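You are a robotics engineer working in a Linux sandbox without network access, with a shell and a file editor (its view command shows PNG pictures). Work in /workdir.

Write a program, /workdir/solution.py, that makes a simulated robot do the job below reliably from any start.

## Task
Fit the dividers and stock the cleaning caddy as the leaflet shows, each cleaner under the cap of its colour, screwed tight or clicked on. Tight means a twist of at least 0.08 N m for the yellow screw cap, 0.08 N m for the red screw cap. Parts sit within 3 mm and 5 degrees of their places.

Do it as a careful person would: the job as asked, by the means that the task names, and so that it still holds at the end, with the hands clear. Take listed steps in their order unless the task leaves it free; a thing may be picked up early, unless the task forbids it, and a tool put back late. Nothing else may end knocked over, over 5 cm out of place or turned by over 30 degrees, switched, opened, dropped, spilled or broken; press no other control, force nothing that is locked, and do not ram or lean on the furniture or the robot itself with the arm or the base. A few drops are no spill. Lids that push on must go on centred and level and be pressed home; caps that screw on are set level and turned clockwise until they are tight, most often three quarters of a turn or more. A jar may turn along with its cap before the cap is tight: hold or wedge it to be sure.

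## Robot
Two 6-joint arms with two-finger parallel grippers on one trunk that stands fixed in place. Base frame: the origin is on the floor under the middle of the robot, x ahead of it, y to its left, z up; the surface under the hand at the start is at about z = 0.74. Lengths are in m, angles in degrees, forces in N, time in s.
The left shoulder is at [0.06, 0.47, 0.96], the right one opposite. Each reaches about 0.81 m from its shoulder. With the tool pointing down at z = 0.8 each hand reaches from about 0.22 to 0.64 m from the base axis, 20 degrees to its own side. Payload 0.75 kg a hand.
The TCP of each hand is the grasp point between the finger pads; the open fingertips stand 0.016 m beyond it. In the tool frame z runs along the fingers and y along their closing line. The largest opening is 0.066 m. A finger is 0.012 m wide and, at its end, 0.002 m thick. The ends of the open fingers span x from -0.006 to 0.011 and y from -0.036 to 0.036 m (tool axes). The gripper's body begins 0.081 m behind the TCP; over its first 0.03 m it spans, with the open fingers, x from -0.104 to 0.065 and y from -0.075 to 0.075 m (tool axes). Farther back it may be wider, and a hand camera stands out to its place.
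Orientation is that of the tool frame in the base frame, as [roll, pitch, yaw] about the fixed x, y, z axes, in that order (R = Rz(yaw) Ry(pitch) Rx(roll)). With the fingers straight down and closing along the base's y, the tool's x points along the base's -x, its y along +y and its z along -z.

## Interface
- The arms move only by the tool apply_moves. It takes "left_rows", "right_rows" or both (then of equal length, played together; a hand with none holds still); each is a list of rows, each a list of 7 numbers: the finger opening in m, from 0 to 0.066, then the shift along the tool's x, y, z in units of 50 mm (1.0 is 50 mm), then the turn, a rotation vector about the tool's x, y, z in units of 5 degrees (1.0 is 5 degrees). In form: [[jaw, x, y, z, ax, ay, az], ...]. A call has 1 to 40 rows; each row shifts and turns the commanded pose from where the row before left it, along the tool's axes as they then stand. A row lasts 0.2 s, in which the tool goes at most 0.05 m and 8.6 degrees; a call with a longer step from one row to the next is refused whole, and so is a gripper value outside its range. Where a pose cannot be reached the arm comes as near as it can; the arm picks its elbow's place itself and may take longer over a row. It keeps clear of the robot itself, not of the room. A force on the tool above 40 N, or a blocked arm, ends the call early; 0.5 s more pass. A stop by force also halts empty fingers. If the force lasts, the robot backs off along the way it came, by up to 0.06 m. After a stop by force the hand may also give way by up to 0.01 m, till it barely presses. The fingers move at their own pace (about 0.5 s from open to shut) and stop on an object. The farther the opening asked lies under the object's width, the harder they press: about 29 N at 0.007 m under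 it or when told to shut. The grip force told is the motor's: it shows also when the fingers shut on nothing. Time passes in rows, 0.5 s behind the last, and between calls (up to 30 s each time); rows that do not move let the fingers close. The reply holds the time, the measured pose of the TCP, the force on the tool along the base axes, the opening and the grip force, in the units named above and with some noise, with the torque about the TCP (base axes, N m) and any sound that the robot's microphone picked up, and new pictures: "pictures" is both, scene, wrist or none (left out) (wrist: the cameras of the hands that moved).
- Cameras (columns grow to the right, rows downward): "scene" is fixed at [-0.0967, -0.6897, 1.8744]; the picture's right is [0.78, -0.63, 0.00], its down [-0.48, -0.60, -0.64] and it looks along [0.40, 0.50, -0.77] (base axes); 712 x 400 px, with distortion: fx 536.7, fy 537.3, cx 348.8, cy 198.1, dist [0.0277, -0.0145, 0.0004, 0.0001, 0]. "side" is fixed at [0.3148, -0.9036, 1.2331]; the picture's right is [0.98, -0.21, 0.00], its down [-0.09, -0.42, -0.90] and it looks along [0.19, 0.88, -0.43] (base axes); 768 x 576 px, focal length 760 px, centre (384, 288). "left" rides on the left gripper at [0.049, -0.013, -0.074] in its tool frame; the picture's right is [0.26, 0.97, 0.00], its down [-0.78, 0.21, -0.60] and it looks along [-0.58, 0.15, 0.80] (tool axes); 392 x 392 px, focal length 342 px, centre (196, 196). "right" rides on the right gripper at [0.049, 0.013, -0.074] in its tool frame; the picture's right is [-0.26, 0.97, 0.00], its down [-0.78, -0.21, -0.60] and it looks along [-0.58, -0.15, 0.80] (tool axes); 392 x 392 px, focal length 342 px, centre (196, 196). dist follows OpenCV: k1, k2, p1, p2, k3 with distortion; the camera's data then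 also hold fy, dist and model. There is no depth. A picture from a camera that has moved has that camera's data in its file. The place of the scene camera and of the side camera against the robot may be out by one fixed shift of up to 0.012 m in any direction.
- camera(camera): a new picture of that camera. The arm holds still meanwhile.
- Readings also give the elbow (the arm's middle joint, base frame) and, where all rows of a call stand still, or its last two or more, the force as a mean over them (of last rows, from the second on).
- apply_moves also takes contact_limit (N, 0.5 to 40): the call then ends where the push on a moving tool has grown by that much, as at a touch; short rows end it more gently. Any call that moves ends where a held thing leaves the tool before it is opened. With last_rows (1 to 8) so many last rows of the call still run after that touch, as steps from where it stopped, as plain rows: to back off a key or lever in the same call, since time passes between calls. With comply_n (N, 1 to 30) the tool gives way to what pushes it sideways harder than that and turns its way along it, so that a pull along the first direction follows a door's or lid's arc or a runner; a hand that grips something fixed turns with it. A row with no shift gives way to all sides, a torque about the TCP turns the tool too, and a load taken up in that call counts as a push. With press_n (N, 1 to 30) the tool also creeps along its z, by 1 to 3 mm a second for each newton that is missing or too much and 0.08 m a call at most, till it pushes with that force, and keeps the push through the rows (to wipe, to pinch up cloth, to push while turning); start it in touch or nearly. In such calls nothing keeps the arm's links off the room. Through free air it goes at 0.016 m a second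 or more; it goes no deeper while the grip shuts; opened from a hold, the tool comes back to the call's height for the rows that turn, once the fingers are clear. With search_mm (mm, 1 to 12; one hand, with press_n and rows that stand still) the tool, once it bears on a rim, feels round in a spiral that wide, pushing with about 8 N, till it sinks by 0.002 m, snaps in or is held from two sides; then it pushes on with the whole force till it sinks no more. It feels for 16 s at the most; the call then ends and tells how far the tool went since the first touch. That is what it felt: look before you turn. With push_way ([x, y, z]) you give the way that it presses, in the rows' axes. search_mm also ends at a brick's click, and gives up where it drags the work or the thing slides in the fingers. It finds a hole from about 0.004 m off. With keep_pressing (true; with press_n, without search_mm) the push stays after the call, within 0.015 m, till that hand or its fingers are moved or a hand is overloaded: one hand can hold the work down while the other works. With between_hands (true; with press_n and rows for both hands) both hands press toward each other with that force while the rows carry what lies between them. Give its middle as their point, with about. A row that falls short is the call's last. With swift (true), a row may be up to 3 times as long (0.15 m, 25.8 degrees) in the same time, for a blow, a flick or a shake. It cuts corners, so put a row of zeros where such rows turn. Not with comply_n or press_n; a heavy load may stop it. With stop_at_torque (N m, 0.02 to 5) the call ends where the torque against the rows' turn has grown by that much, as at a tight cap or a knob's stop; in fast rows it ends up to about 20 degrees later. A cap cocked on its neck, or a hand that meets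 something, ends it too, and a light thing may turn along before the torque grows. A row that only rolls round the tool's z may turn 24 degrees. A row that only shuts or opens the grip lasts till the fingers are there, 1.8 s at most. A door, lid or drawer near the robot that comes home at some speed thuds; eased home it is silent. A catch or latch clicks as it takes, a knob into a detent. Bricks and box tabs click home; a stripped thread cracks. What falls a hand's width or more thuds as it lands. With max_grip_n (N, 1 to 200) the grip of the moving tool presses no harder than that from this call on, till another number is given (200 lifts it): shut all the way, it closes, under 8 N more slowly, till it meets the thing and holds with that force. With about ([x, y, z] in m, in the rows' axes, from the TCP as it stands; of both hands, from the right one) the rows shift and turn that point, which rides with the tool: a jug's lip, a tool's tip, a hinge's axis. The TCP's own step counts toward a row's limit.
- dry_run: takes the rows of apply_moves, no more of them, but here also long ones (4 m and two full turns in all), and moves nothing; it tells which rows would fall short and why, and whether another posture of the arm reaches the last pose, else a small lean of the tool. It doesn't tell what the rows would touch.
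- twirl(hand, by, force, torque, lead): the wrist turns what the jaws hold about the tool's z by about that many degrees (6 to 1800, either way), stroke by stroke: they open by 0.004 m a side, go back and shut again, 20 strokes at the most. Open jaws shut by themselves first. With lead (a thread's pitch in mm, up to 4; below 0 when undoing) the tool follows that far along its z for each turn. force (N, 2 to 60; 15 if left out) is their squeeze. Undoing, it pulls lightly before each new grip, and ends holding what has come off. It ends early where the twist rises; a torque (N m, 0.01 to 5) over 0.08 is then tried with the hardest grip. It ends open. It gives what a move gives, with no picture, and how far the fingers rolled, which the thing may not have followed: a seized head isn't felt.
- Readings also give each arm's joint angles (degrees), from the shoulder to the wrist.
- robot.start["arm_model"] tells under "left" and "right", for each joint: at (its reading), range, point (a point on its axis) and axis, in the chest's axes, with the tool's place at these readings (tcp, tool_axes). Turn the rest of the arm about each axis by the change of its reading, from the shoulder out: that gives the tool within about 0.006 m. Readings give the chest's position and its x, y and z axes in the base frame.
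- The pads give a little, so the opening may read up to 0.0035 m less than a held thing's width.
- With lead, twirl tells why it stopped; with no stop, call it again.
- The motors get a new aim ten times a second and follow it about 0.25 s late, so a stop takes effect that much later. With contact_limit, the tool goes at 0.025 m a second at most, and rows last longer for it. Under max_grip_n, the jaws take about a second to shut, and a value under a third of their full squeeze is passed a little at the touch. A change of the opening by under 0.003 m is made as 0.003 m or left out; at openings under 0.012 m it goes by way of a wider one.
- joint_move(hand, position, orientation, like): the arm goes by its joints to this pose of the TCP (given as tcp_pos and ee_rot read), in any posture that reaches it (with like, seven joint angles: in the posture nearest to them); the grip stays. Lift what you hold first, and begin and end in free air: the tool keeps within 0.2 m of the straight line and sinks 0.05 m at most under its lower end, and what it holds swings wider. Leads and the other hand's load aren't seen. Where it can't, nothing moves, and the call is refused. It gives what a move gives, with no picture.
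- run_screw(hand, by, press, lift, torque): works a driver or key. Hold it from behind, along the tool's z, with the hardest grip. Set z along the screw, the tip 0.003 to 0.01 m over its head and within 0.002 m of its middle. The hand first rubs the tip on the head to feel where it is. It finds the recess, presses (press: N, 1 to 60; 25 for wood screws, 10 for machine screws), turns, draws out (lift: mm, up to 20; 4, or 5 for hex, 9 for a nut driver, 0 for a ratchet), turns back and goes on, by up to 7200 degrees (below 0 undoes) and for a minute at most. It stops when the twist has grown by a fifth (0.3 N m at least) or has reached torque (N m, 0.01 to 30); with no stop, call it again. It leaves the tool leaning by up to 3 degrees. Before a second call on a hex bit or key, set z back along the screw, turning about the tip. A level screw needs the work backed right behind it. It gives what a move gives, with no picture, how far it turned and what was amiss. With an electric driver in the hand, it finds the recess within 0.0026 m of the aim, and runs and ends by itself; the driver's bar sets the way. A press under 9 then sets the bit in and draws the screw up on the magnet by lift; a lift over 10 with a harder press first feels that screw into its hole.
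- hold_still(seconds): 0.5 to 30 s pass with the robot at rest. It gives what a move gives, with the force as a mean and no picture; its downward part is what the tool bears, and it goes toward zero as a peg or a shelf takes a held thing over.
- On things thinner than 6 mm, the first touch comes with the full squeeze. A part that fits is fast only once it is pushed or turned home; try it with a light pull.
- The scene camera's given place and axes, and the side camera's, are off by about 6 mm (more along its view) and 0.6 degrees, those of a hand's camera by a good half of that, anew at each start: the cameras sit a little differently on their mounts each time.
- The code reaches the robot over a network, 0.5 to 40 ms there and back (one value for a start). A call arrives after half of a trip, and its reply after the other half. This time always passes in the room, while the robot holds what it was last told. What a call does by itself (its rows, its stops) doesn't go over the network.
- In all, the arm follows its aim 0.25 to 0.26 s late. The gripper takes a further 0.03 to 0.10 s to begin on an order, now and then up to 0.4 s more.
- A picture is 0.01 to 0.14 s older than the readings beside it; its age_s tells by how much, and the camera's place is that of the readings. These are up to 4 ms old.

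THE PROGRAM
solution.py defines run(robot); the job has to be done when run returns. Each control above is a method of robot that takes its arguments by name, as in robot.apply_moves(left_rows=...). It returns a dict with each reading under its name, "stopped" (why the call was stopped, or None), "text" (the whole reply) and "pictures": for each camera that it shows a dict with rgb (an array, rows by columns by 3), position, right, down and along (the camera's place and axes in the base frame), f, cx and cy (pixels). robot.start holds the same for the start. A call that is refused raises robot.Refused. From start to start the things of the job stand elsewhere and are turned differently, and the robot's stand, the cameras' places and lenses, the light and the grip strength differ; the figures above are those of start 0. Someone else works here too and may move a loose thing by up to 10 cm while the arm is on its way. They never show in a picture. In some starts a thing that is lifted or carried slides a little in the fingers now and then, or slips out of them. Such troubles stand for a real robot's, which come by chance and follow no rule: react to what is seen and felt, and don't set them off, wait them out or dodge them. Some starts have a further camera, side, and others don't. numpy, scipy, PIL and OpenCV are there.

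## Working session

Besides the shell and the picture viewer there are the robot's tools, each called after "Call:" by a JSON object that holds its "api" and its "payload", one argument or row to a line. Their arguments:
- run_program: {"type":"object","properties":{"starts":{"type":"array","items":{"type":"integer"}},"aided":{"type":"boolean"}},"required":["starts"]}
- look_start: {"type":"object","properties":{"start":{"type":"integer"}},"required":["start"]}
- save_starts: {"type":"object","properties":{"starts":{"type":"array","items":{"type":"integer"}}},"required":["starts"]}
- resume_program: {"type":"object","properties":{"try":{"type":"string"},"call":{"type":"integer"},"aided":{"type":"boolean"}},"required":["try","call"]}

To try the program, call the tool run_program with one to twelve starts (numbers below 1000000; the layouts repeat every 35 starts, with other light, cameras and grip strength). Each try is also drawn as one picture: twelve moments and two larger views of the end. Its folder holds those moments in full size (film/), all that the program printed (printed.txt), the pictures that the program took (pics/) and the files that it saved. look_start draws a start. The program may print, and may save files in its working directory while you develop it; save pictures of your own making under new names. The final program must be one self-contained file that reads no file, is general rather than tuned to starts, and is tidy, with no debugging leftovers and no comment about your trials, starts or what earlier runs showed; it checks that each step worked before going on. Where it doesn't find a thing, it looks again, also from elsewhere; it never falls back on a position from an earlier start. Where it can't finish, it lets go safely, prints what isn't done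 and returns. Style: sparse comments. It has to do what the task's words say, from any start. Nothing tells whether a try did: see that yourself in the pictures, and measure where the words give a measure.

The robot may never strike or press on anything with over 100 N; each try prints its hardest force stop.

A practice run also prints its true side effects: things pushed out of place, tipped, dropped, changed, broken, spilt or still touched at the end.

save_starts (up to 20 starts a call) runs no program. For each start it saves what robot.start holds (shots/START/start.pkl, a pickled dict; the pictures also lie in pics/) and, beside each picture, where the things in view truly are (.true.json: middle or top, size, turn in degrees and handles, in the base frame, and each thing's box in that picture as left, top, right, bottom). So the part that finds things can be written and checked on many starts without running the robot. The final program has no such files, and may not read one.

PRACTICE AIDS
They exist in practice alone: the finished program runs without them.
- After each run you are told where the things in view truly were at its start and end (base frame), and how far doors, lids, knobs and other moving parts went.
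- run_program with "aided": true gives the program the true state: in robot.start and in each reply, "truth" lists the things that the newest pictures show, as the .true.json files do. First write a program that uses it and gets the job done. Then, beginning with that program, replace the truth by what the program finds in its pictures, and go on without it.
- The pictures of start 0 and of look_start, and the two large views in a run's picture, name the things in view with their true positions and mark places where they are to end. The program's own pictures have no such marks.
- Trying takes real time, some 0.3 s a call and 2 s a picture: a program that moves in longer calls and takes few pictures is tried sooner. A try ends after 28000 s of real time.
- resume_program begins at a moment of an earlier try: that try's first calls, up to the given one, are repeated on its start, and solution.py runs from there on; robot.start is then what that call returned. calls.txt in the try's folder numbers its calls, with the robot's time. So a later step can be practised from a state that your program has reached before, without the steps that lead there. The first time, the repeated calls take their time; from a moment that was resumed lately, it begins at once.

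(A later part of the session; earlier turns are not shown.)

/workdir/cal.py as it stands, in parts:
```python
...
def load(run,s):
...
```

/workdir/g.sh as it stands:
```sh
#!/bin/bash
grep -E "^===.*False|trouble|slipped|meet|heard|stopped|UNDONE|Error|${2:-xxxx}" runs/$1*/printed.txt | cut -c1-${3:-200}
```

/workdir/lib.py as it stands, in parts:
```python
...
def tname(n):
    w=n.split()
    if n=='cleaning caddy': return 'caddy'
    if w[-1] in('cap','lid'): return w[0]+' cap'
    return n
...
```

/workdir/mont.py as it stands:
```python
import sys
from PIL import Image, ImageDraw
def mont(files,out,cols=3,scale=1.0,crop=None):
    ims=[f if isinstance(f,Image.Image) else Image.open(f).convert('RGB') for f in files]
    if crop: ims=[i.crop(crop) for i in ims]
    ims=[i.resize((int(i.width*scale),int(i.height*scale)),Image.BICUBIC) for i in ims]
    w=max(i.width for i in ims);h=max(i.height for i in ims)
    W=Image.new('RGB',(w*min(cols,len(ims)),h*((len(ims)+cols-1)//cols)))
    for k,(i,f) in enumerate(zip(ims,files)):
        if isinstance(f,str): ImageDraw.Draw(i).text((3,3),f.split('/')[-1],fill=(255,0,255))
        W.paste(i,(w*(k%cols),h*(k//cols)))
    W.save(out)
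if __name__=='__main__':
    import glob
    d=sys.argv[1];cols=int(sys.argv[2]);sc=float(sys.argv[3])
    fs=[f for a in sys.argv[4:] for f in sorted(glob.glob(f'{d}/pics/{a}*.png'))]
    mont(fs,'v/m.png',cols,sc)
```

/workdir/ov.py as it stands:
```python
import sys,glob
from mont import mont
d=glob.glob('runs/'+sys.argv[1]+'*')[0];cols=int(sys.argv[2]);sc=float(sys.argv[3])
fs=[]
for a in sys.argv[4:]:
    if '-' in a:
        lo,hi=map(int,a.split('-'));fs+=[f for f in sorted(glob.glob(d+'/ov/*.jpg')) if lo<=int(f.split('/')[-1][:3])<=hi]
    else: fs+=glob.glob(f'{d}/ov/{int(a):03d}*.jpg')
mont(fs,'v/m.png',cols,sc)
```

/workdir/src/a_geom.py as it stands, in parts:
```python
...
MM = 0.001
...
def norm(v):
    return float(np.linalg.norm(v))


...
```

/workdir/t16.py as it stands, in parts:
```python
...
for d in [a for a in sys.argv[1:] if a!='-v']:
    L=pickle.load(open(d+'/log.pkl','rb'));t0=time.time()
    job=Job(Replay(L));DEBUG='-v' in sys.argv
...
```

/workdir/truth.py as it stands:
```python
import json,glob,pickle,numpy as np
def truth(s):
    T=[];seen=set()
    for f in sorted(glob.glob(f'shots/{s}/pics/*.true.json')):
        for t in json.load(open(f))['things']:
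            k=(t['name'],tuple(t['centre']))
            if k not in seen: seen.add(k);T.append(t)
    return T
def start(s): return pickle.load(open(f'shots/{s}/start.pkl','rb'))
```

```bash
cd /workdir && ./g.sh 026 "^===|pressed|set on|refit" 150 | grep -v "torque asked" | cut -c1-150 | head -120
```

```text
=== prepare caddy True call 12 t 9.0
=== fetch_caddy caddy True call 31 t 52.5
   refit blue can 0.29 -> 0.68 [ -8.41  -4.75  -5.55   0.08   0.22  -0.03]
   refit long divider 0.54 -> 1.00 [  1.88   0.04  -4.34   5.68   2.05   1.15]
trouble: the long divider does not go down
=== fit_divider long divider True call 95 t 121.5
   refit short divider 1 0.55 -> 0.92 [ -1.21   1.92  10.98   0.59  -2.11  -0.02]
   refit short divider 1 0.52 -> 0.93 [ 20.61   6.87   1.49  -3.31   6.76   7.50]
trouble: the short divider 1 does not go down
   refit short divider 1 0.29 -> 0.90 [ 13.27   5.70   3.21  -7.84   7.58   4.66]
trouble: the short divider 1 is not down in its place
   refit short divider 1 0.52 -> 1.00 [  4.53  -1.62  -0.78   3.21   3.90   1.66]
=== fit_divider short divider 1 True call 168 t 192.8
   refit green cap 0.00 -> 0.89 [  8.71  34.02  18.41  -0.02   0.40  -0.85]
   refit purple cap 0.02 -> 0.76 [ 10.72  29.56  16.78  -0.07   0.40  -0.76]
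   refit red cap 0.00 -> 0.96 [  9.36  36.45  19.87  -0.14   0.07  -0.13]
   refit blue cap 0.03 -> 0.97 [ 13.26  27.74  14.57   0.00   0.11  -0.28]
trouble: the short divider 2 is not down in its place
   refit short divider 2 0.57 -> 0.89 [  3.68   2.11   1.07  -4.99   4.22   1.87]
=== fit_divider short divider 2 True call 225 t 261.4
   refit caddy 0.32 -> 0.66 [ -0.89   0.67   6.65  -0.62   0.08  -0.16]
   refit caddy 0.04 -> 0.70 [ -0.52   1.32   5.87   0.04  -0.26   0.05]
   refit yellow bottle 0.11 -> 0.64 [ -1.57  -2.87  -5.53   5.70  -2.23   0.01]
   refit caddy 0.30 -> 0.66 [ -0.18   1.19   4.85  -0.04  -0.06   0.05]
   refit yellow bottle 0.57 -> 0.74 [  4.11   2.32  -2.26  -1.85   6.96   0.61]
   refit yellow bottle 0.38 -> 0.58 [  3.28  -3.32  -1.00  -1.03  -4.82   5.34]
=== stock yellow bottle True call 261 t 304.9
=== stock blue can True call 289 t 339.4
=== stock orange can True call 311 t 371.3
=== stock green shaker True call 333 t 402.8
=== stock purple shaker True call 357 t 436.5
   refit red bottle 0.45 -> 0.64 [ -0.46  -1.33  -3.31   1.38  -2.86   1.88]
=== stock red bottle True call 383 t 470.3
   set on [  1.27  -0.90   0.18   0.20  -0.22   0.67]
=== screw_on yellow cap True call 437 t 643.3
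=== centre yellow bottle True call 459 t 677.5
   set on [  0.68   0.12  -1.16  -0.28   0.35   0.47]
[487] 709s 8  l [0.3346, 0.013, 0.8927] w0.0114 g0.0 F[0.0, -0.6, 19.1]  ['heard: snap']
     pressed 14 [  0.31   0.53  -1.16   0.14  -0.24  -0.05]
=== click_on blue cap True call 492 t 713.0
=== centre blue can True call 492 t 713.0
   set on [  0.47   0.16   0.56  -0.34  -0.14   0.49]
[518] 750s 8  l [0.3326, -0.0559, 0.893] w0.0137 g0.1 F[-1.9, 2.3, 17.9]  ['heard: snap']
     pressed 14 [ -0.80   1.08  -1.74   0.35  -0.00  -0.07]
=== click_on orange cap True call 523 t 754.0
=== centre orange can True call 523 t 754.0
   refit green shaker 0.32 -> 0.81 [  0.73  -2.17  -4.67   0.24  -0.23  -0.05]
   refit blue can 0.48 -> 1.00 [ -4.13   2.20   1.62   0.15  -0.63   0.31]
   refit blue cap 0.39 -> 0.91 [  3.80  -4.78  -2.97   0.41  -0.89   0.98]
   set on [  2.81   0.54   5.10  -1.91  -2.44   0.57]
trouble: the green cap does not sit level on the green shaker
   refit green cap 0.56 -> 1.00 [ -0.44  -0.44   0.05 -11.36   0.44  -2.60]
   refit blue can 0.22 -> 0.82 [  0.55   7.52   4.73   0.07   1.05  -0.67]
   set on [  0.43  -0.32   0.52  -0.10  -0.26   0.28]
[579] 821s 8  l [0.2633, 0.0794, 0.8616] w0.0129 g0.1 F[-0.2, -0.7, 19.5]  ['heard: snap']
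     pressed 14 [ -0.01   0.84  -1.71   0.21   0.02   0.07]
   refit blue cap 0.13 -> 0.95 [ -2.74  -4.74  -2.73  -0.58  -0.85   0.78]
=== click_on green cap True call 584 t 824.5
   refit green cap 0.03 -> 0.84 [ -1.26  -6.34  -4.12  -0.15  -0.63   0.57]
=== centre green shaker True call 605 t 855.6
   set on [ -0.68   0.41  -0.94   0.30   0.44   0.22]
[633] 888s 8  l [0.2647, 0.013, 0.8617] w0.011 g0.2 F[-0.1, -0.5, 17.5]  ['heard: snap']
     pressed 14 [ -0.08   0.78  -2.09   0.14  -0.09  -0.18]
   refit blue can 0.41 -> 0.62 [  3.36   4.80   3.53   0.17   0.14  -0.04]
=== click_on purple cap True call 638 t 891.6
=== centre purple shaker True call 659 t 925.7
   refit orange can 0.28 -> 0.60 [  1.78  -7.90  -5.79  -0.61   0.12   0.54]
   set on [  0.35   0.20  -0.63  -0.13  -0.70   0.09]
   refit orange cap 0.00 -> 0.93 [ -0.59   8.52   6.53   0.20   0.40   0.06]
=== screw_on red cap True call 710 t 1089.5
   refit orange can 0.40 -> 0.62 [  2.12   4.65   3.35  -0.13   0.58  -0.83]
=== centre red bottle True call 728 t 1119.9
   refit yellow bottle 0.59 -> 0.79 [  0.50  -0.05   0.17   0.00   0.44  -0.24]
   refit blue can 0.29 -> 0.58 [ -5.16  12.14   2.62  -1.42   3.20  -1.04]
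   refit blue cap 0.13 -> 0.95 [  1.80  -9.93  -6.16  -0.61   0.66  -1.60]
   refit blue cap 0.09 -> 0.95 [  4.77  -5.12  -4.79  -0.22  -0.55   0.48]
   refit blue can 0.39 -> 0.59 [ -5.71  12.44   3.62  -1.04  -0.04   2.98]
   refit blue cap 0.50 -> 0.78 [  8.34 -11.21  -2.53   0.98  -2.29   0.23]
=== inspect caddy True call 842 t 1252.1
UNDONE []
```

View /workdir/runs/026_start27/film.png

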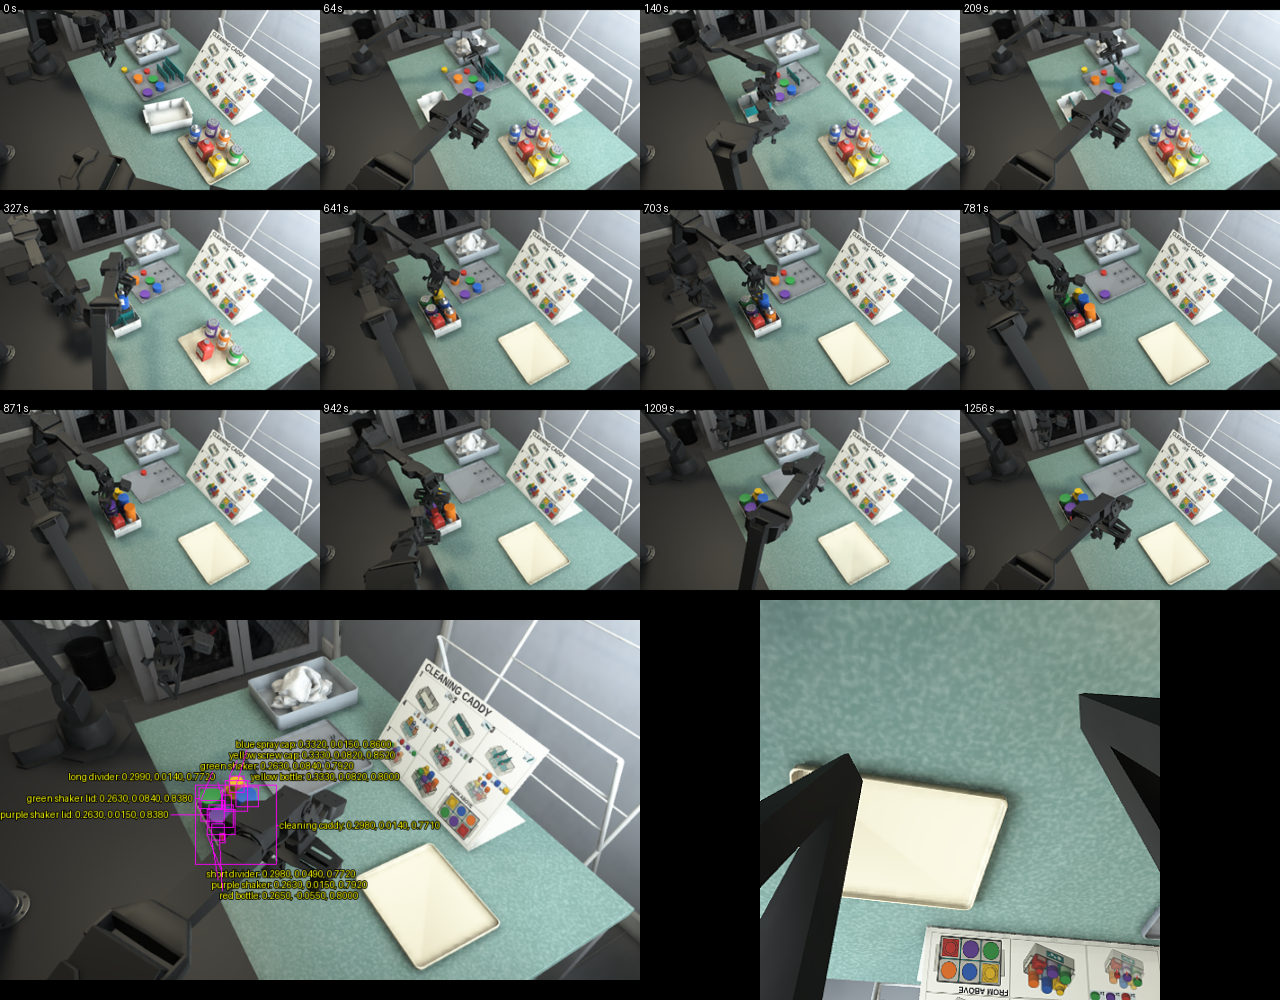

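```bash
cd /workdir && f=runs/026_start27/printed.txt; awk '/^grip long/{p=1} /^=== fit_divider short divider 2/{p=0} p' $f | grep -E "^grip|sees.*divi|refit (long|short)|off|trouble|TRUE|===" | sed 's/ [a-z]*_cap:[0-9.]*//g; s/ blue_can.*//; s/_divid*//g' | cut -c1-110 | head -130
```

```text
grip long divider [ 70.00   0.00  45.00] cost 23 [175.95  29.62  92.34]
   [49] left sees long:0.43 short:0.57
   [58] left sees caddy:0.79 long:0.75
   [59] right sees caddy:0.54 long:0.81 short:1.00 short:0.67
   off [ -3.25  -0.79   7.21  -0.54  -0.42  -0.51]
   [61] left sees caddy:0.74 long:0.72
   [62] right sees caddy:0.55 long:0.87 short:1.00 short:0.80
   off [ -0.03  -1.27   1.57  -0.36  -0.28   0.03]
   refit long divider 0.54 -> 1.00 [  1.88   0.04  -4.34   5.68   2.05   1.15]
   [64] left sees caddy:0.96 long:1.00
   [65] right sees caddy:0.58 long:0.93 short:1.00 short:0.73
   off [ -2.10   0.39  44.09   8.11  -0.17   0.26]
trouble: the long divider does not go down
      TRUE long divider [0.296, 0.026, 0.814] yaw=-89.0 tilt=9 foot_top_z=[0.772, 0.857]
   [74] right sees caddy:0.48 long:0.92
   [77] left sees caddy:0.84 long:0.76
   [78] right sees caddy:0.59 long:0.88 short:1.00 short:0.71
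   off [ -0.18   0.04   7.73   0.35  -0.01  -0.40]
   [80] left sees caddy:0.97 long:0.74
   [81] right sees caddy:0.59 long:0.85 short:1.00 short:0.76
   off [  0.95   0.15  -1.16  -0.11  -0.19   0.17]
   [83] left sees caddy:1.00 long:0.88
   [84] right sees caddy:0.55 long:0.95 short:1.00 short:0.76
   off [ -0.82  -0.10  44.01   0.26  -0.14  -0.00]
   [86] left sees caddy:0.63 long:0.88
   [87] right sees caddy:0.55 long:0.94 short:1.00 short:0.76
   off [ -1.35  -0.64  19.81   0.28  -0.14  -0.05]
   [90] right sees caddy:0.56 long:0.89 short:1.00 short:0.65
   off [ -0.74  -2.90   7.80  -0.28  -0.51  -0.29]
   [94] left sees caddy:0.59 long:0.90
   [95] right sees caddy:0.59 long:0.87 short:1.00 short:0.65
   END off [  0.14  -0.95   0.67   0.37  -0.06   0.32]
=== fiter long divider True call 95 t 121.5
grip short divider 1 [ 18.00   0.00  45.00] cost 8 [179.67  19.92  94.45]
   [97] left sees short:0.94 short:0.74
   [105] left sees short:0.91 long:0.83
   [106] right sees caddy:0.84 short:0.97 long:0.60
   off [ -4.09  -0.52   6.69  -0.05  -0.03  -0.18]
   [110] left sees short:0.94 long:0.82
   [111] right sees caddy:0.85 short:1.00 long:0.65
   off [ -2.12   0.21  -3.53   0.02   0.52   0.09]
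   [113] left sees short:0.94 long:0.83
   [114] right sees caddy:0.83 short:0.98 long:0.63
   off [  0.04   0.33  -0.02   0.08   0.04  -0.06]
   [116] left sees short:0.96 long:0.87
   [117] right sees caddy:0.85 short:0.93
   off [ -0.64  -0.54  44.98  -0.41   0.02   0.16]
   [119] left sees short:1.00 long:0.79
   refit short divider 1 0.55 -> 0.92 [ -1.21   1.92  10.98   0.59  -2.11  -0.02]
   [120] right sees caddy:0.92 short:0.92
   off [  2.17   7.22  19.56  -1.28  -0.51  -1.50]
   refit short divider 1 0.52 -> 0.93 [ 20.61   6.87   1.49  -3.31   6.76   7.50]
   [122] left sees short:0.93
   [123] right sees caddy:0.77 short:0.84
   off [  4.05 -14.08  11.60 -10.62   0.47   0.66]
trouble: the short divider 1 does not go down
      TRUE short divider [0.298, -0.01, 0.781] yaw=-179.0 tilt=1 foot_top_z=[0.753, 0.81]
      TRUE short divider [0.577, 0.173, 0.772] yaw=-86.0 tilt=0 foot_top_z=[0.744, 0.8]
   refit short divider 1 0.29 -> 0.90 [ 13.27   5.70   3.21  -7.84   7.58   4.66]
   [132] right sees caddy:0.57 long:0.62 short:0.90
   [135] left sees short:0.97 long:0.79
   [136] right sees caddy:0.96 short:0.99 long:0.94
   off [ -0.30  -0.20   5.51   0.16  -1.35   0.01]
   [138] left sees short:0.94 long:0.78
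   [139] right sees caddy:0.96 short:0.99 long:0.97
   off [  0.84  -0.52   1.73  -0.36  -0.18   0.01]
   [141] left sees short:1.00 long:0.83
   [142] right sees caddy:0.93 short:0.93 long:0.81
   off [ -0.42  -0.12  43.07  -0.11  -0.04   0.12]
   [144] left sees short:1.00 long:0.76
   [145] right sees caddy:0.96 short:0.79 long:0.69
   off [  0.36  -1.65  22.66  -0.55   0.22   0.42]
   [147] left sees short:0.58
   [148] right sees caddy:0.94 short:0.64
   off [ -1.78  -2.11   2.57  -0.48  -0.18   0.30]
   [152] left sees short:0.83 long:0.65
   [153] right sees caddy:0.75 short:0.98 long:0.88
   END off [ -3.46  -4.61  -0.38  -5.13  -0.09   0.23]
trouble: the short divider 1 is not down in its place
      TRUE short divider [0.297, -0.007, 0.772] yaw=-179.0 tilt=0 foot_top_z=[0.744, 0.8]
      TRUE short divider [0.577, 0.173, 0.772] yaw=-86.0 tilt=0 foot_top_z=[0.744, 0.8]
   [165] right sees caddy:0.52 long:0.69 short:0.54 short:0.71
   refit short divider 1 0.52 -> 1.00 [  4.53  -1.62  -0.78   3.21   3.90   1.66]
   [168] left sees caddy:0.69 long:0.84 short:1.00
=== fiter short divider 1 True call 168 t 192.8
   [170] left sees short:0.93
   [180] left sees short:0.91
   [182] left sees caddy:0.93 short:0.74
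grip short divider 2 [ 32.00   0.00  45.00] cost 19 [-178.23  30.00  92.98]
   [184] left sees short:0.58
   [193] left sees short:0.72 long:0.75 short:0.78
   [194] right sees caddy:0.90 short:0.98 short:0.66
   off [ -2.02   2.07   8.74   0.03  -0.99  -0.44]
   [196] left sees short:1.00 long:0.72 short:0.95
   [197] right sees caddy:0.94 short:0.97 short:0.65
   off [  0.02  -0.13  -0.01   0.07   0.25   0.11]
   [199] left sees short:0.87 long:0.84
   [200] right sees caddy:0.76 short:0.93 short:0.67
   off [ -0.01   3.31  41.25   0.50   0.22   0.19]
   [203] right sees caddy:0.95 short:0.96 short:0.66
   off [ -2.96   1.79  20.16  -0.29   0.47   0.38]
   [206] right sees caddy:0.95 short:0.70 short:0.67
   off [ -0.10   1.55   3.12  -0.72   0.32   0.20]
   [210] left sees short:0.95 long:0.62
   [211] right sees caddy:0.96 short:0.80
   END off [ -2.21  -4.07  -0.40  -7.72  -0.27  -0.33]
trouble: the short divider 2 is not down in its place
      TRUE short divider [0.298, -0.009, 0.772] yaw=-179.0 tilt=0 foot_top_z=[0.744, 0.8]
      TRUE short divider [0.298, 0.059, 0.772] yaw=-179.0 tilt=0 foot_top_z=[0.744, 0.8]
   refit short divider 2 0.57 -> 0.89 [  3.68   2.11   1.07  -4.99   4.22   1.87]
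   [222] right sees caddy:0.67 long:0.61 short:0.81 short:0.89
   [225] left sees caddy:0.70 long:0.90 short:0.85 short:0.96
```

```bash
cd /workdir && python3 ov.py 026 3 0.9 61 62 117 120 122 148 152 153 211
```

```text
(no output)
```

View /workdir/v/m.png

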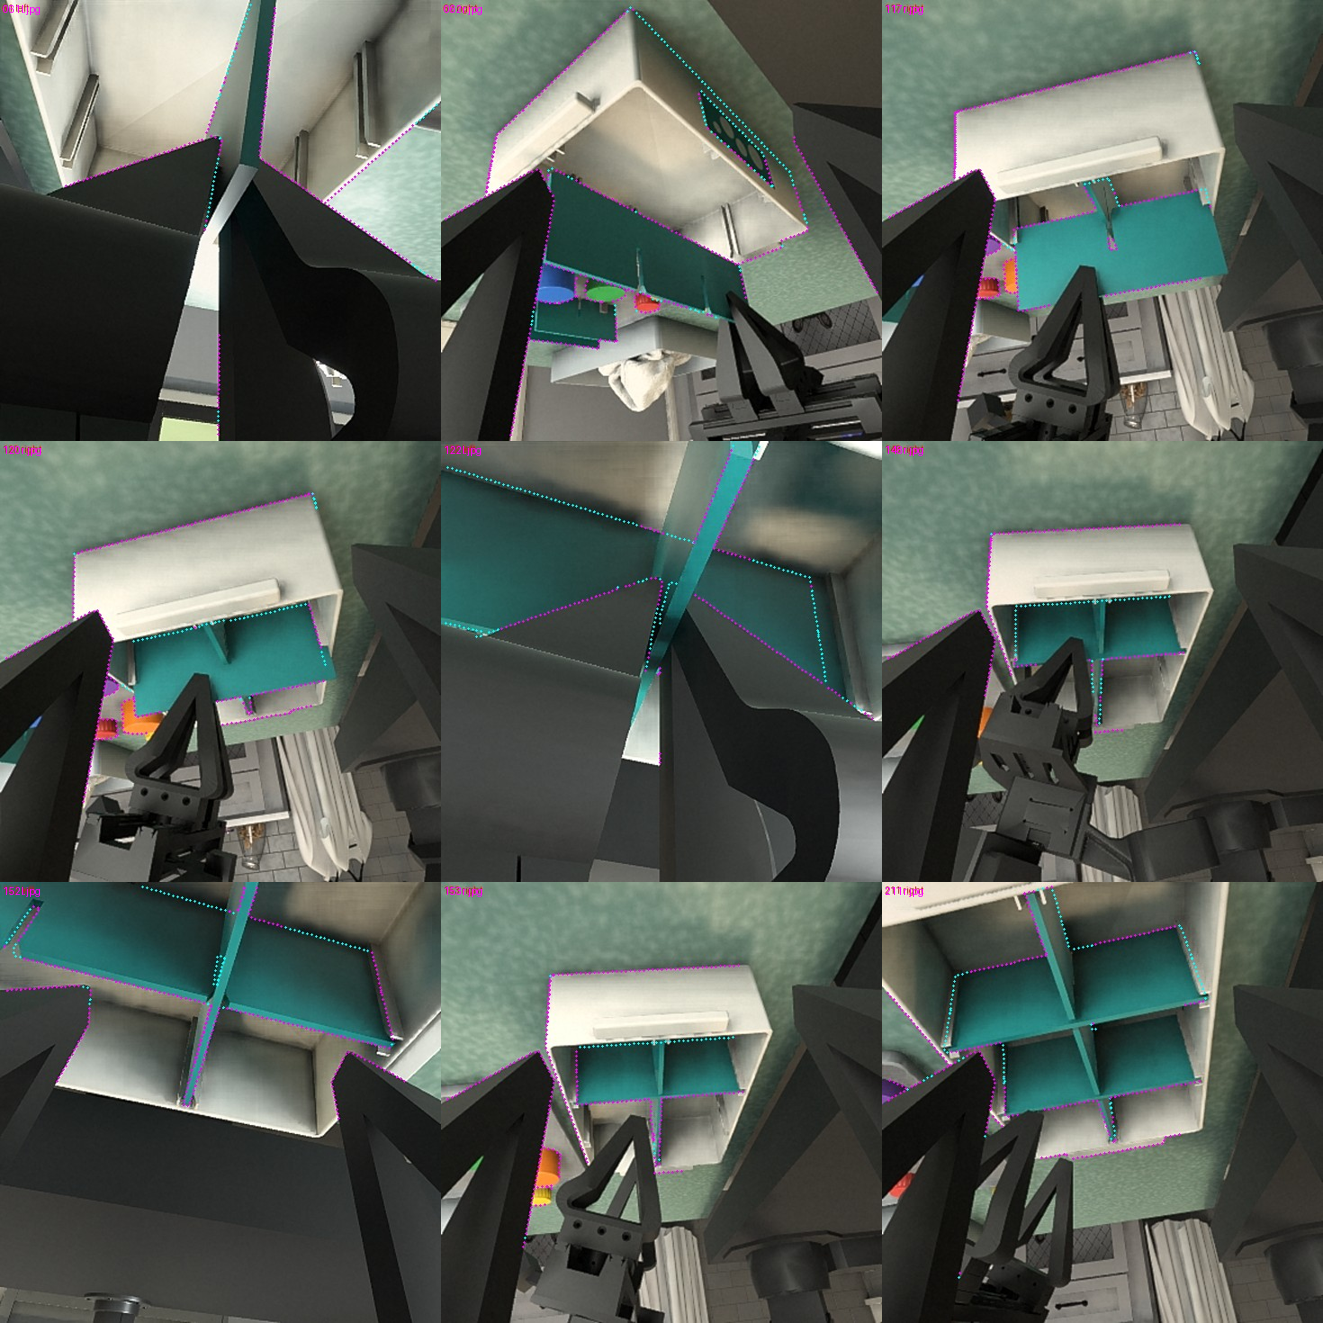

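```bash
cd /workdir && f=runs/026_start27/printed.txt; awk '/^grip green cap/{p=1} /^=== click_on green/{p=0} p' $f | grep -vE "miss|joint_move" | sed 's/ [a-z]*_divi[a-z]*:[0-9.]*//g;s/_sha[k]*/S/g;s/_bot[a-z]*/B/g' | cut -c1-190 | head -48; echo ......; awk '/^=== centre red/{p=1} p' $f | grep -E "grip|END off|refit|trouble" | cut -c1-110 | head -70
```

```text
grip green cap [  0.00   0.00  12.00] cost 0 [179.56   0.26 150.00]
[524] 758s 12  l [0.5556, 0.1711, 0.8001] w0.0654 g0.1 F[-1.7, 0.3, 1.2]  
   [525] left sees green_cap:0.87 red_cap:0.97
[526] 759s 2  l [0.5571, 0.1658, 0.7882] w0.0654 g0.1 F[-3.9, 2.1, 0.8]  
[527] 760s 4  l [0.5543, 0.1674, 0.7627] w0.0654 g0.1 F[-1.1, 0.7, 1.0]  
[528] 762s 1  l [0.5546, 0.1672, 0.7616] w0.0536 g12.3 F[0.0, -0.5, 2.9]  
[529] 762s 2  l [0.5548, 0.1673, 0.7825] w0.0536 g11.9 F[1.0, -1.3, -2.7]  
[530] 771s 38  r [0.0864, 0.0681, 0.8938] w0.0657 g0.0 F[-0.6, 1.0, 1.5]  
[531] 776s 21  l [0.2605, 0.0823, 0.8734] w0.0536 g12.7 F[1.0, -0.5, 1.1]  
   [532] left sees caddy:0.68 green_cap:0.83 yellowB:0.93 blue_can:0.60 yellow_cap:0.92 blue_cap:0.94
   refit green shaker 0.32 -> 0.81 [  0.73  -2.17  -4.67   0.24  -0.23  -0.05]
   [533] right sees caddy:0.59 greenS:0.81 green_cap:0.96 purpleS:0.71 blue_cap:0.94 red_cap:1.00
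   off [  2.12  -0.20   7.77  -1.39   0.23  -0.14]
[534] 778s 2  l [0.2587, 0.0822, 0.8661] w0.0536 g12.6 F[-1.5, 3.1, 0.3]  
   refit blue can 0.48 -> 1.00 [ -4.13   2.20   1.62   0.15  -0.63   0.31]
   refit blue cap 0.39 -> 0.91 [  3.80  -4.78  -2.97   0.41  -0.89   0.98]
   [535] left sees caddy:0.66 green_cap:0.91 yellowB:1.00 blue_can:1.00 purpleS:0.96 yellow_cap:1.00 blue_cap:0.91
   [536] right sees caddy:0.68 greenS:0.83 green_cap:0.93 purpleS:0.72 yellow_cap:1.00 blue_cap:0.93 red_cap:1.00
   off [  1.00   0.43   0.33   0.32  -0.38   1.08]
[537] 780s 6  l [0.2582, 0.0814, 0.8539] w0.0536 g12.4 F[-1.1, 1.8, 9.6]  
   [538] left sees caddy:0.60 green_cap:0.71 yellowB:1.00 blue_can:0.68 purpleS:0.84 yellow_cap:1.00 blue_cap:0.97
   [539] right sees caddy:0.73 greenS:0.69 purpleS:0.68 yellow_cap:1.00 red_cap:1.00
   set on [  2.81   0.54   5.10  -1.91  -2.44   0.57]
      TRUE green shaker [0.261, 0.081, 0.792] yaw=-91.0 tilt=0 foot_top_z=[0.744, 0.84]
      TRUE green shaker lid [0.257, 0.083, 0.843] yaw=-87.0 tilt=14 foot_top_z=[0.827, 0.859]
trouble: the green cap does not sit level on the green shaker
      TRUE green shaker [0.261, 0.081, 0.792] yaw=-91.0 tilt=0 foot_top_z=[0.744, 0.84]
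      TRUE green shaker lid [0.257, 0.083, 0.843] yaw=-87.0 tilt=14 foot_top_z=[0.827, 0.859]
[542] 782s 4  l [0.2593, 0.0814, 0.9148] w0.0536 g12.6 F[0.1, -1.1, -2.2]  
[544] 784s 1  r [0.0865, 0.0681, 0.8933] w0.0657 g0.0 F[0.1, 0.5, 1.7]  
[545] 785s 3  r [0.0858, 0.0679, 0.9207] w0.0657 g0.2 F[-1.4, 0.4, -2.2]  
[547] 786s 1  r [0.0879, 0.0682, 0.921] w0.0657 g0.1 F[0.4, -1.2, 0.0]  
[548] 789s 11  l [0.292, 0.3286, 1.0015] w0.0536 g12.7 F[3.2, -2.0, 0.6]  
[549] 792s 10  r [0.2006, -0.0965, 1.0247] w0.0657 g0.0 F[-1.9, -3.7, -0.7]  
   [550] right sees caddy:0.58 yellowB:0.79 blue_can:0.89 orange_can:0.80 greenS:0.97 purpleS:0.83 redB:0.89 yellow_cap:1.00 blue_cap:1.00 orange_cap:1.00 purple_cap:0.96 red_cap:1.00
[551] 793s 2  r [0.1723, -0.0419, 1.0242] w0.0657 g0.1 F[-1.7, -5.9, -2.0]  
   [552] right sees caddy:0.59 yellowB:1.00 greenS:1.00 purpleS:0.86 redB:0.77 yellow_cap:1.00 red_cap:1.00
[553] 796s 9  r [0.0663, 0.0731, 0.9476] w0.0657 g0.0 F[0.6, -6.7, -0.2]  
[554] 799s 12  l [0.2615, 0.0811, 0.8692] w0.0536 g12.8 F[-1.8, 4.0, 0.3]  
   refit green cap 0.56 -> 1.00 [ -0.44  -0.44   0.05 -11.36   0.44  -2.60]
   refit blue can 0.22 -> 0.82 [  0.55   7.52   4.73   0.07   1.05  -0.67]
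   [555] left sees caddy:0.70 green_cap:1.00 yellowB:0.93 blue_can:0.82 orange_can:0.88 yellow_cap:1.00 blue_cap:0.44
   [556] right sees caddy:0.52 greenS:0.95 green_cap:0.84 purpleS:0.77 orange_cap:1.00 red_cap:1.00
   off [ -0.18   0.06   7.64  -4.05 -10.67   2.54]
[557] 802s 8  l [0.2654, 0.0798, 0.8608] w0.0536 g13.2 F[-1.7, 3.8, -0.7]  
[558] 803s 4  l [0.2646, 0.0816, 0.8591] w0.0536 g12.9 F[0.7, -0.6, 1.7]  
[559] 805s 4  l [0.2644, 0.0816, 0.8595] w0.0536 g12.5 F[1.0, -1.3, 1.5]  
   [560] left sees caddy:0.85 green_cap:0.97 yellowB:0.89 blue_can:0.57 purpleS:0.74
......
   refit yellow bottle 0.59 -> 0.79 [  0.50  -0.05   0.17   0.00   0.44  -0.24]
   END off yellow bottle [  0.41  -0.67   0.58   0.03  -0.20   0.95]
   END off blue can [  3.45  -0.57   0.28  -0.89  -1.68  -0.00]
   END off orange can [ -1.01   0.30  -0.09  -0.30   0.04   0.00]
   END off green shaker [ -1.12   1.25  -0.15  -0.01  -0.11  -0.00]
   END off purple shaker [ -0.70   1.01   0.03   0.00  -0.07  -0.00]
   END off red bottle [  0.49   0.38   0.34  -0.09   0.10  -1.58]
   END off blue can [  3.45  -0.57   0.28  -0.89  -1.68  -0.00]
grip blue can [  0.00   0.00 121.76] cost 0 [179.02   1.51 119.99]
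   refit blue can 0.29 -> 0.58 [ -5.16  12.14   2.62  -1.42   3.20  -1.04]
   refit blue cap 0.13 -> 0.95 [  1.80  -9.93  -6.16  -0.61   0.66  -1.60]
   END off blue can [ -5.75   7.75   0.74  -0.38  -0.32   0.00]
grip blue can [  0.00   0.00 121.68] cost 0 [179.94   0.38 120.00]
   refit blue cap 0.09 -> 0.95 [  4.77  -5.12  -4.79  -0.22  -0.55   0.48]
   END off blue can [ -3.11   5.78   0.51  -0.06   0.26   0.00]
grip blue can [  0.00   0.00 121.68] cost 0 [-179.71  -0.19 120.00]
   END off blue can [ -1.78   0.86   0.26  -0.24  -0.08   0.00]
   END off yellow bottle [  0.42  -0.95   0.75   0.06  -0.20   0.68]
   END off blue can [ -1.61   1.35   0.41  -0.29  -0.16   0.00]
   END off orange can [ -0.74   0.01  -0.07  -0.35  -0.02   0.00]
   END off green shaker [ -1.04   1.02  -0.11  -0.00  -0.10  -0.00]
   END off purple shaker [ -0.51   0.68   0.11  -0.03  -0.14  -0.00]
   END off red bottle [  0.54   0.18   0.45  -0.11   0.13  -1.61]
   END off blue can [ -1.61   1.35   0.41  -0.29  -0.16   0.00]
grip blue can [  0.00   0.00 121.77] cost 0 [-179.95   0.22 120.00]
   refit blue can 0.39 -> 0.59 [ -5.71  12.44   3.62  -1.04  -0.04   2.98]
   refit blue cap 0.50 -> 0.78 [  8.34 -11.21  -2.53   0.98  -2.29   0.23]
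   END off blue can [ -0.80   0.58   0.22  -0.08  -0.05   0.00]
   END off yellow bottle [  0.35  -1.07   0.71   0.03  -0.23   0.48]
   END off blue can [ -0.88   0.69   0.33  -0.19  -0.07   0.00]
   END off orange can [ -0.90  -0.08  -0.06  -0.38   0.01   0.00]
   END off green shaker [ -1.08   0.92  -0.09  -0.02  -0.10  -0.00]
   END off purple shaker [ -0.48   0.64   0.12  -0.03  -0.15  -0.00]
   END off red bottle [  0.46   0.14   0.50  -0.12   0.15  -1.67]
```

```bash
cd /workdir && f=runs/026_start27/printed.txt; awk '/^=== centre red/{p=1} p' $f | grep -E "sees|refit" | sed 's/ [a-z]*_divi[a-z]*:[0-9.]*//g' | grep -oE "refit blue.*|\[[0-9]+\] [lr]|blue_ca[np]:[0-9.]+" | tr '\n' ' ' | sed 's/\[\([0-9]\)/\n[\1/g' | head -34 | cut -c1-150; python3 ov.py 026 3 0.9 533 535 536 539 555 731
```

```text
[730] l blue_cap:0.86 
[732] l blue_cap:0.93 blue_can:0.67 
[735] r blue_cap:0.98 blue_can:0.67 
[737] r blue_cap:0.95 
[740] l blue_cap:0.84 refit blue can 0.29 -> 0.58 [ -5.16  12.14   2.62  -1.42   3.20  -1.04] 
[747] l blue_can:0.58 blue_cap:0.61 
[748] r blue_cap:1.00 
[750] l blue_can:0.48 blue_cap:0.65 
[751] r refit blue cap 0.13 -> 0.95 [  1.80  -9.93  -6.16  -0.61   0.66  -1.60] 
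[760] l blue_cap:0.95 
[761] r blue_cap:1.00 
[763] l blue_cap:0.92 
[770] l blue_can:0.54 blue_cap:0.85 
[771] r blue_cap:1.00 refit blue cap 0.09 -> 0.95 [  4.77  -5.12  -4.79  -0.22  -0.55   0.48] 
[780] l blue_can:0.90 blue_cap:0.95 
[781] r blue_cap:0.96 
[783] l blue_cap:0.93 
[790] l blue_can:0.58 blue_cap:0.84 
[791] r blue_cap:1.00 
[793] l blue_can:0.50 blue_cap:0.87 
[794] r 
[801] l blue_can:0.79 blue_cap:0.89 
[802] r blue_cap:1.00 
[804] l blue_cap:0.88 
[806] l blue_cap:1.00 blue_can:0.92 
[809] r blue_cap:1.00 blue_can:0.89 
[811] r blue_cap:0.98 
[814] l blue_cap:0.93 refit blue can 0.39 -> 0.59 [ -5.71  12.44   3.62  -1.04  -0.04   2.98] refit blue cap 0.50 -> 0.78 [  8.34 -11.21  -2.53   0.98
[821] l blue_can:0.59 blue_cap:0.78 
[822] r blue_cap:1.00 
[825] l blue_can:0.44 blue_cap:0.85 
[826] r blue_cap:1.00 
[832] l blue_can:0.60 blue_cap:0.89 
```

View /workdir/v/m.png

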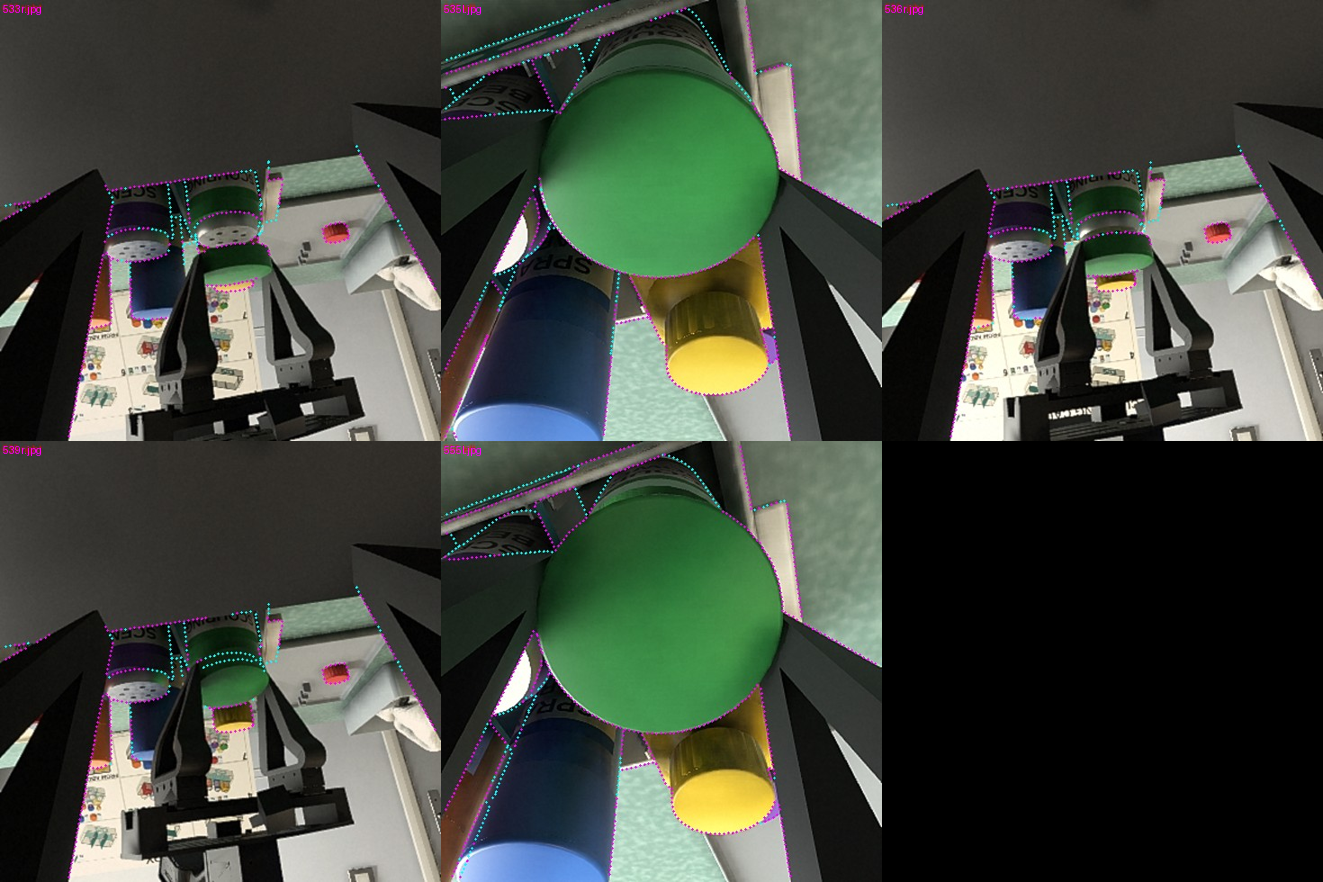

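```bash
cd /workdir && cp -r src src_026 && cat > t19.py <<'E'
# true motion of things relative to the caddy over a logged aided run
from lib import *
L=pickle.load(open(glob.glob('runs/'+sys.argv[1]+'*')[0]+'/log.pkl','rb'))
last={};cad=None
for k,(n,kw,r) in enumerate(L):
    T={t['name']:t for t in r.get('truth',())} if n=='camera' else {}
    if 'cleaning caddy' in T:
        c=T['cleaning caddy']
        if cad is None or norm(np.subtract(c['centre'],cad['centre']))>0.0019: print(k,'caddy',c['centre'],c['yaw']);cad=c
    for name,t in T.items():
        if name.split()[-1] in('can','shaker','bottle') and t['centre'][0]<0.4 and t['foot_top_z'][0]<0.746:
            p=np.array(t['centre'][:2])/MM
            if name not in last or norm(p-last[name])>1.9: print(k,'  ',name,p,'' if name not in last else p-last[name],t['yaw'],t['tilt']);last[name]=p
E
python3 t19.py 026 | tail -42
```

```text
2 caddy [0.504, -0.113, 0.771] 165.0
23 caddy [0.294, 0.027, 0.797] -90.0
25 caddy [0.296, 0.025, 0.772] -90.0
30 caddy [0.297, 0.028, 0.771] -90.0
86 caddy [0.297, 0.03, 0.771] -90.0
122 caddy [0.298, 0.025, 0.771] -89.0
147 caddy [0.297, 0.027, 0.771] -89.0
205 caddy [0.298, 0.025, 0.771] -89.0
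242 caddy [0.298, 0.019, 0.771] -89.0
246 caddy [0.298, 0.015, 0.771] -89.0
246    yellow bottle [331.00  78.00]  -88.0 0
260    yellow bottle [333.00  81.00] [  2.00   3.00] -88.0 0
276    blue can [331.00  12.00]  -93.0 0
281    blue can [331.00  14.00] [  0.00   2.00] -92.0 0
288    blue can [333.00  15.00] [  2.00   1.00] -93.0 0
310    orange can [333.00 -54.00]  -92.0 0
332    green shaker [262.00  83.00]  -91.0 0
356    purple shaker [265.00  15.00]  -91.0 0
382    red bottle [265.00 -54.00]  -85.0 0
435    yellow bottle [332.00  83.00] [ -1.00   2.00] -103.0 0
507    orange can [333.00 -56.00] [  0.00  -2.00] -92.0 1
539    green shaker [262.00  81.00] [  0.00  -2.00] -91.0 0
604    green shaker [263.00  84.00] [  1.00   3.00] -91.0 0
626 caddy [0.299, 0.013, 0.771] -90.0
636    purple shaker [263.00  16.00] [ -2.00   1.00] -91.0 0
658    purple shaker [264.00  14.00] [  1.00  -2.00] -91.0 0
720    red bottle [264.00 -56.00] [ -1.00  -2.00] -91.0 4
760    blue can [326.00  22.00] [ -7.00   7.00] -101.0 0
780    blue can [330.00  20.00] [  4.00  -2.00] -100.0 0
801    blue can [331.00  16.00] [  1.00  -4.00] -100.0 0
```

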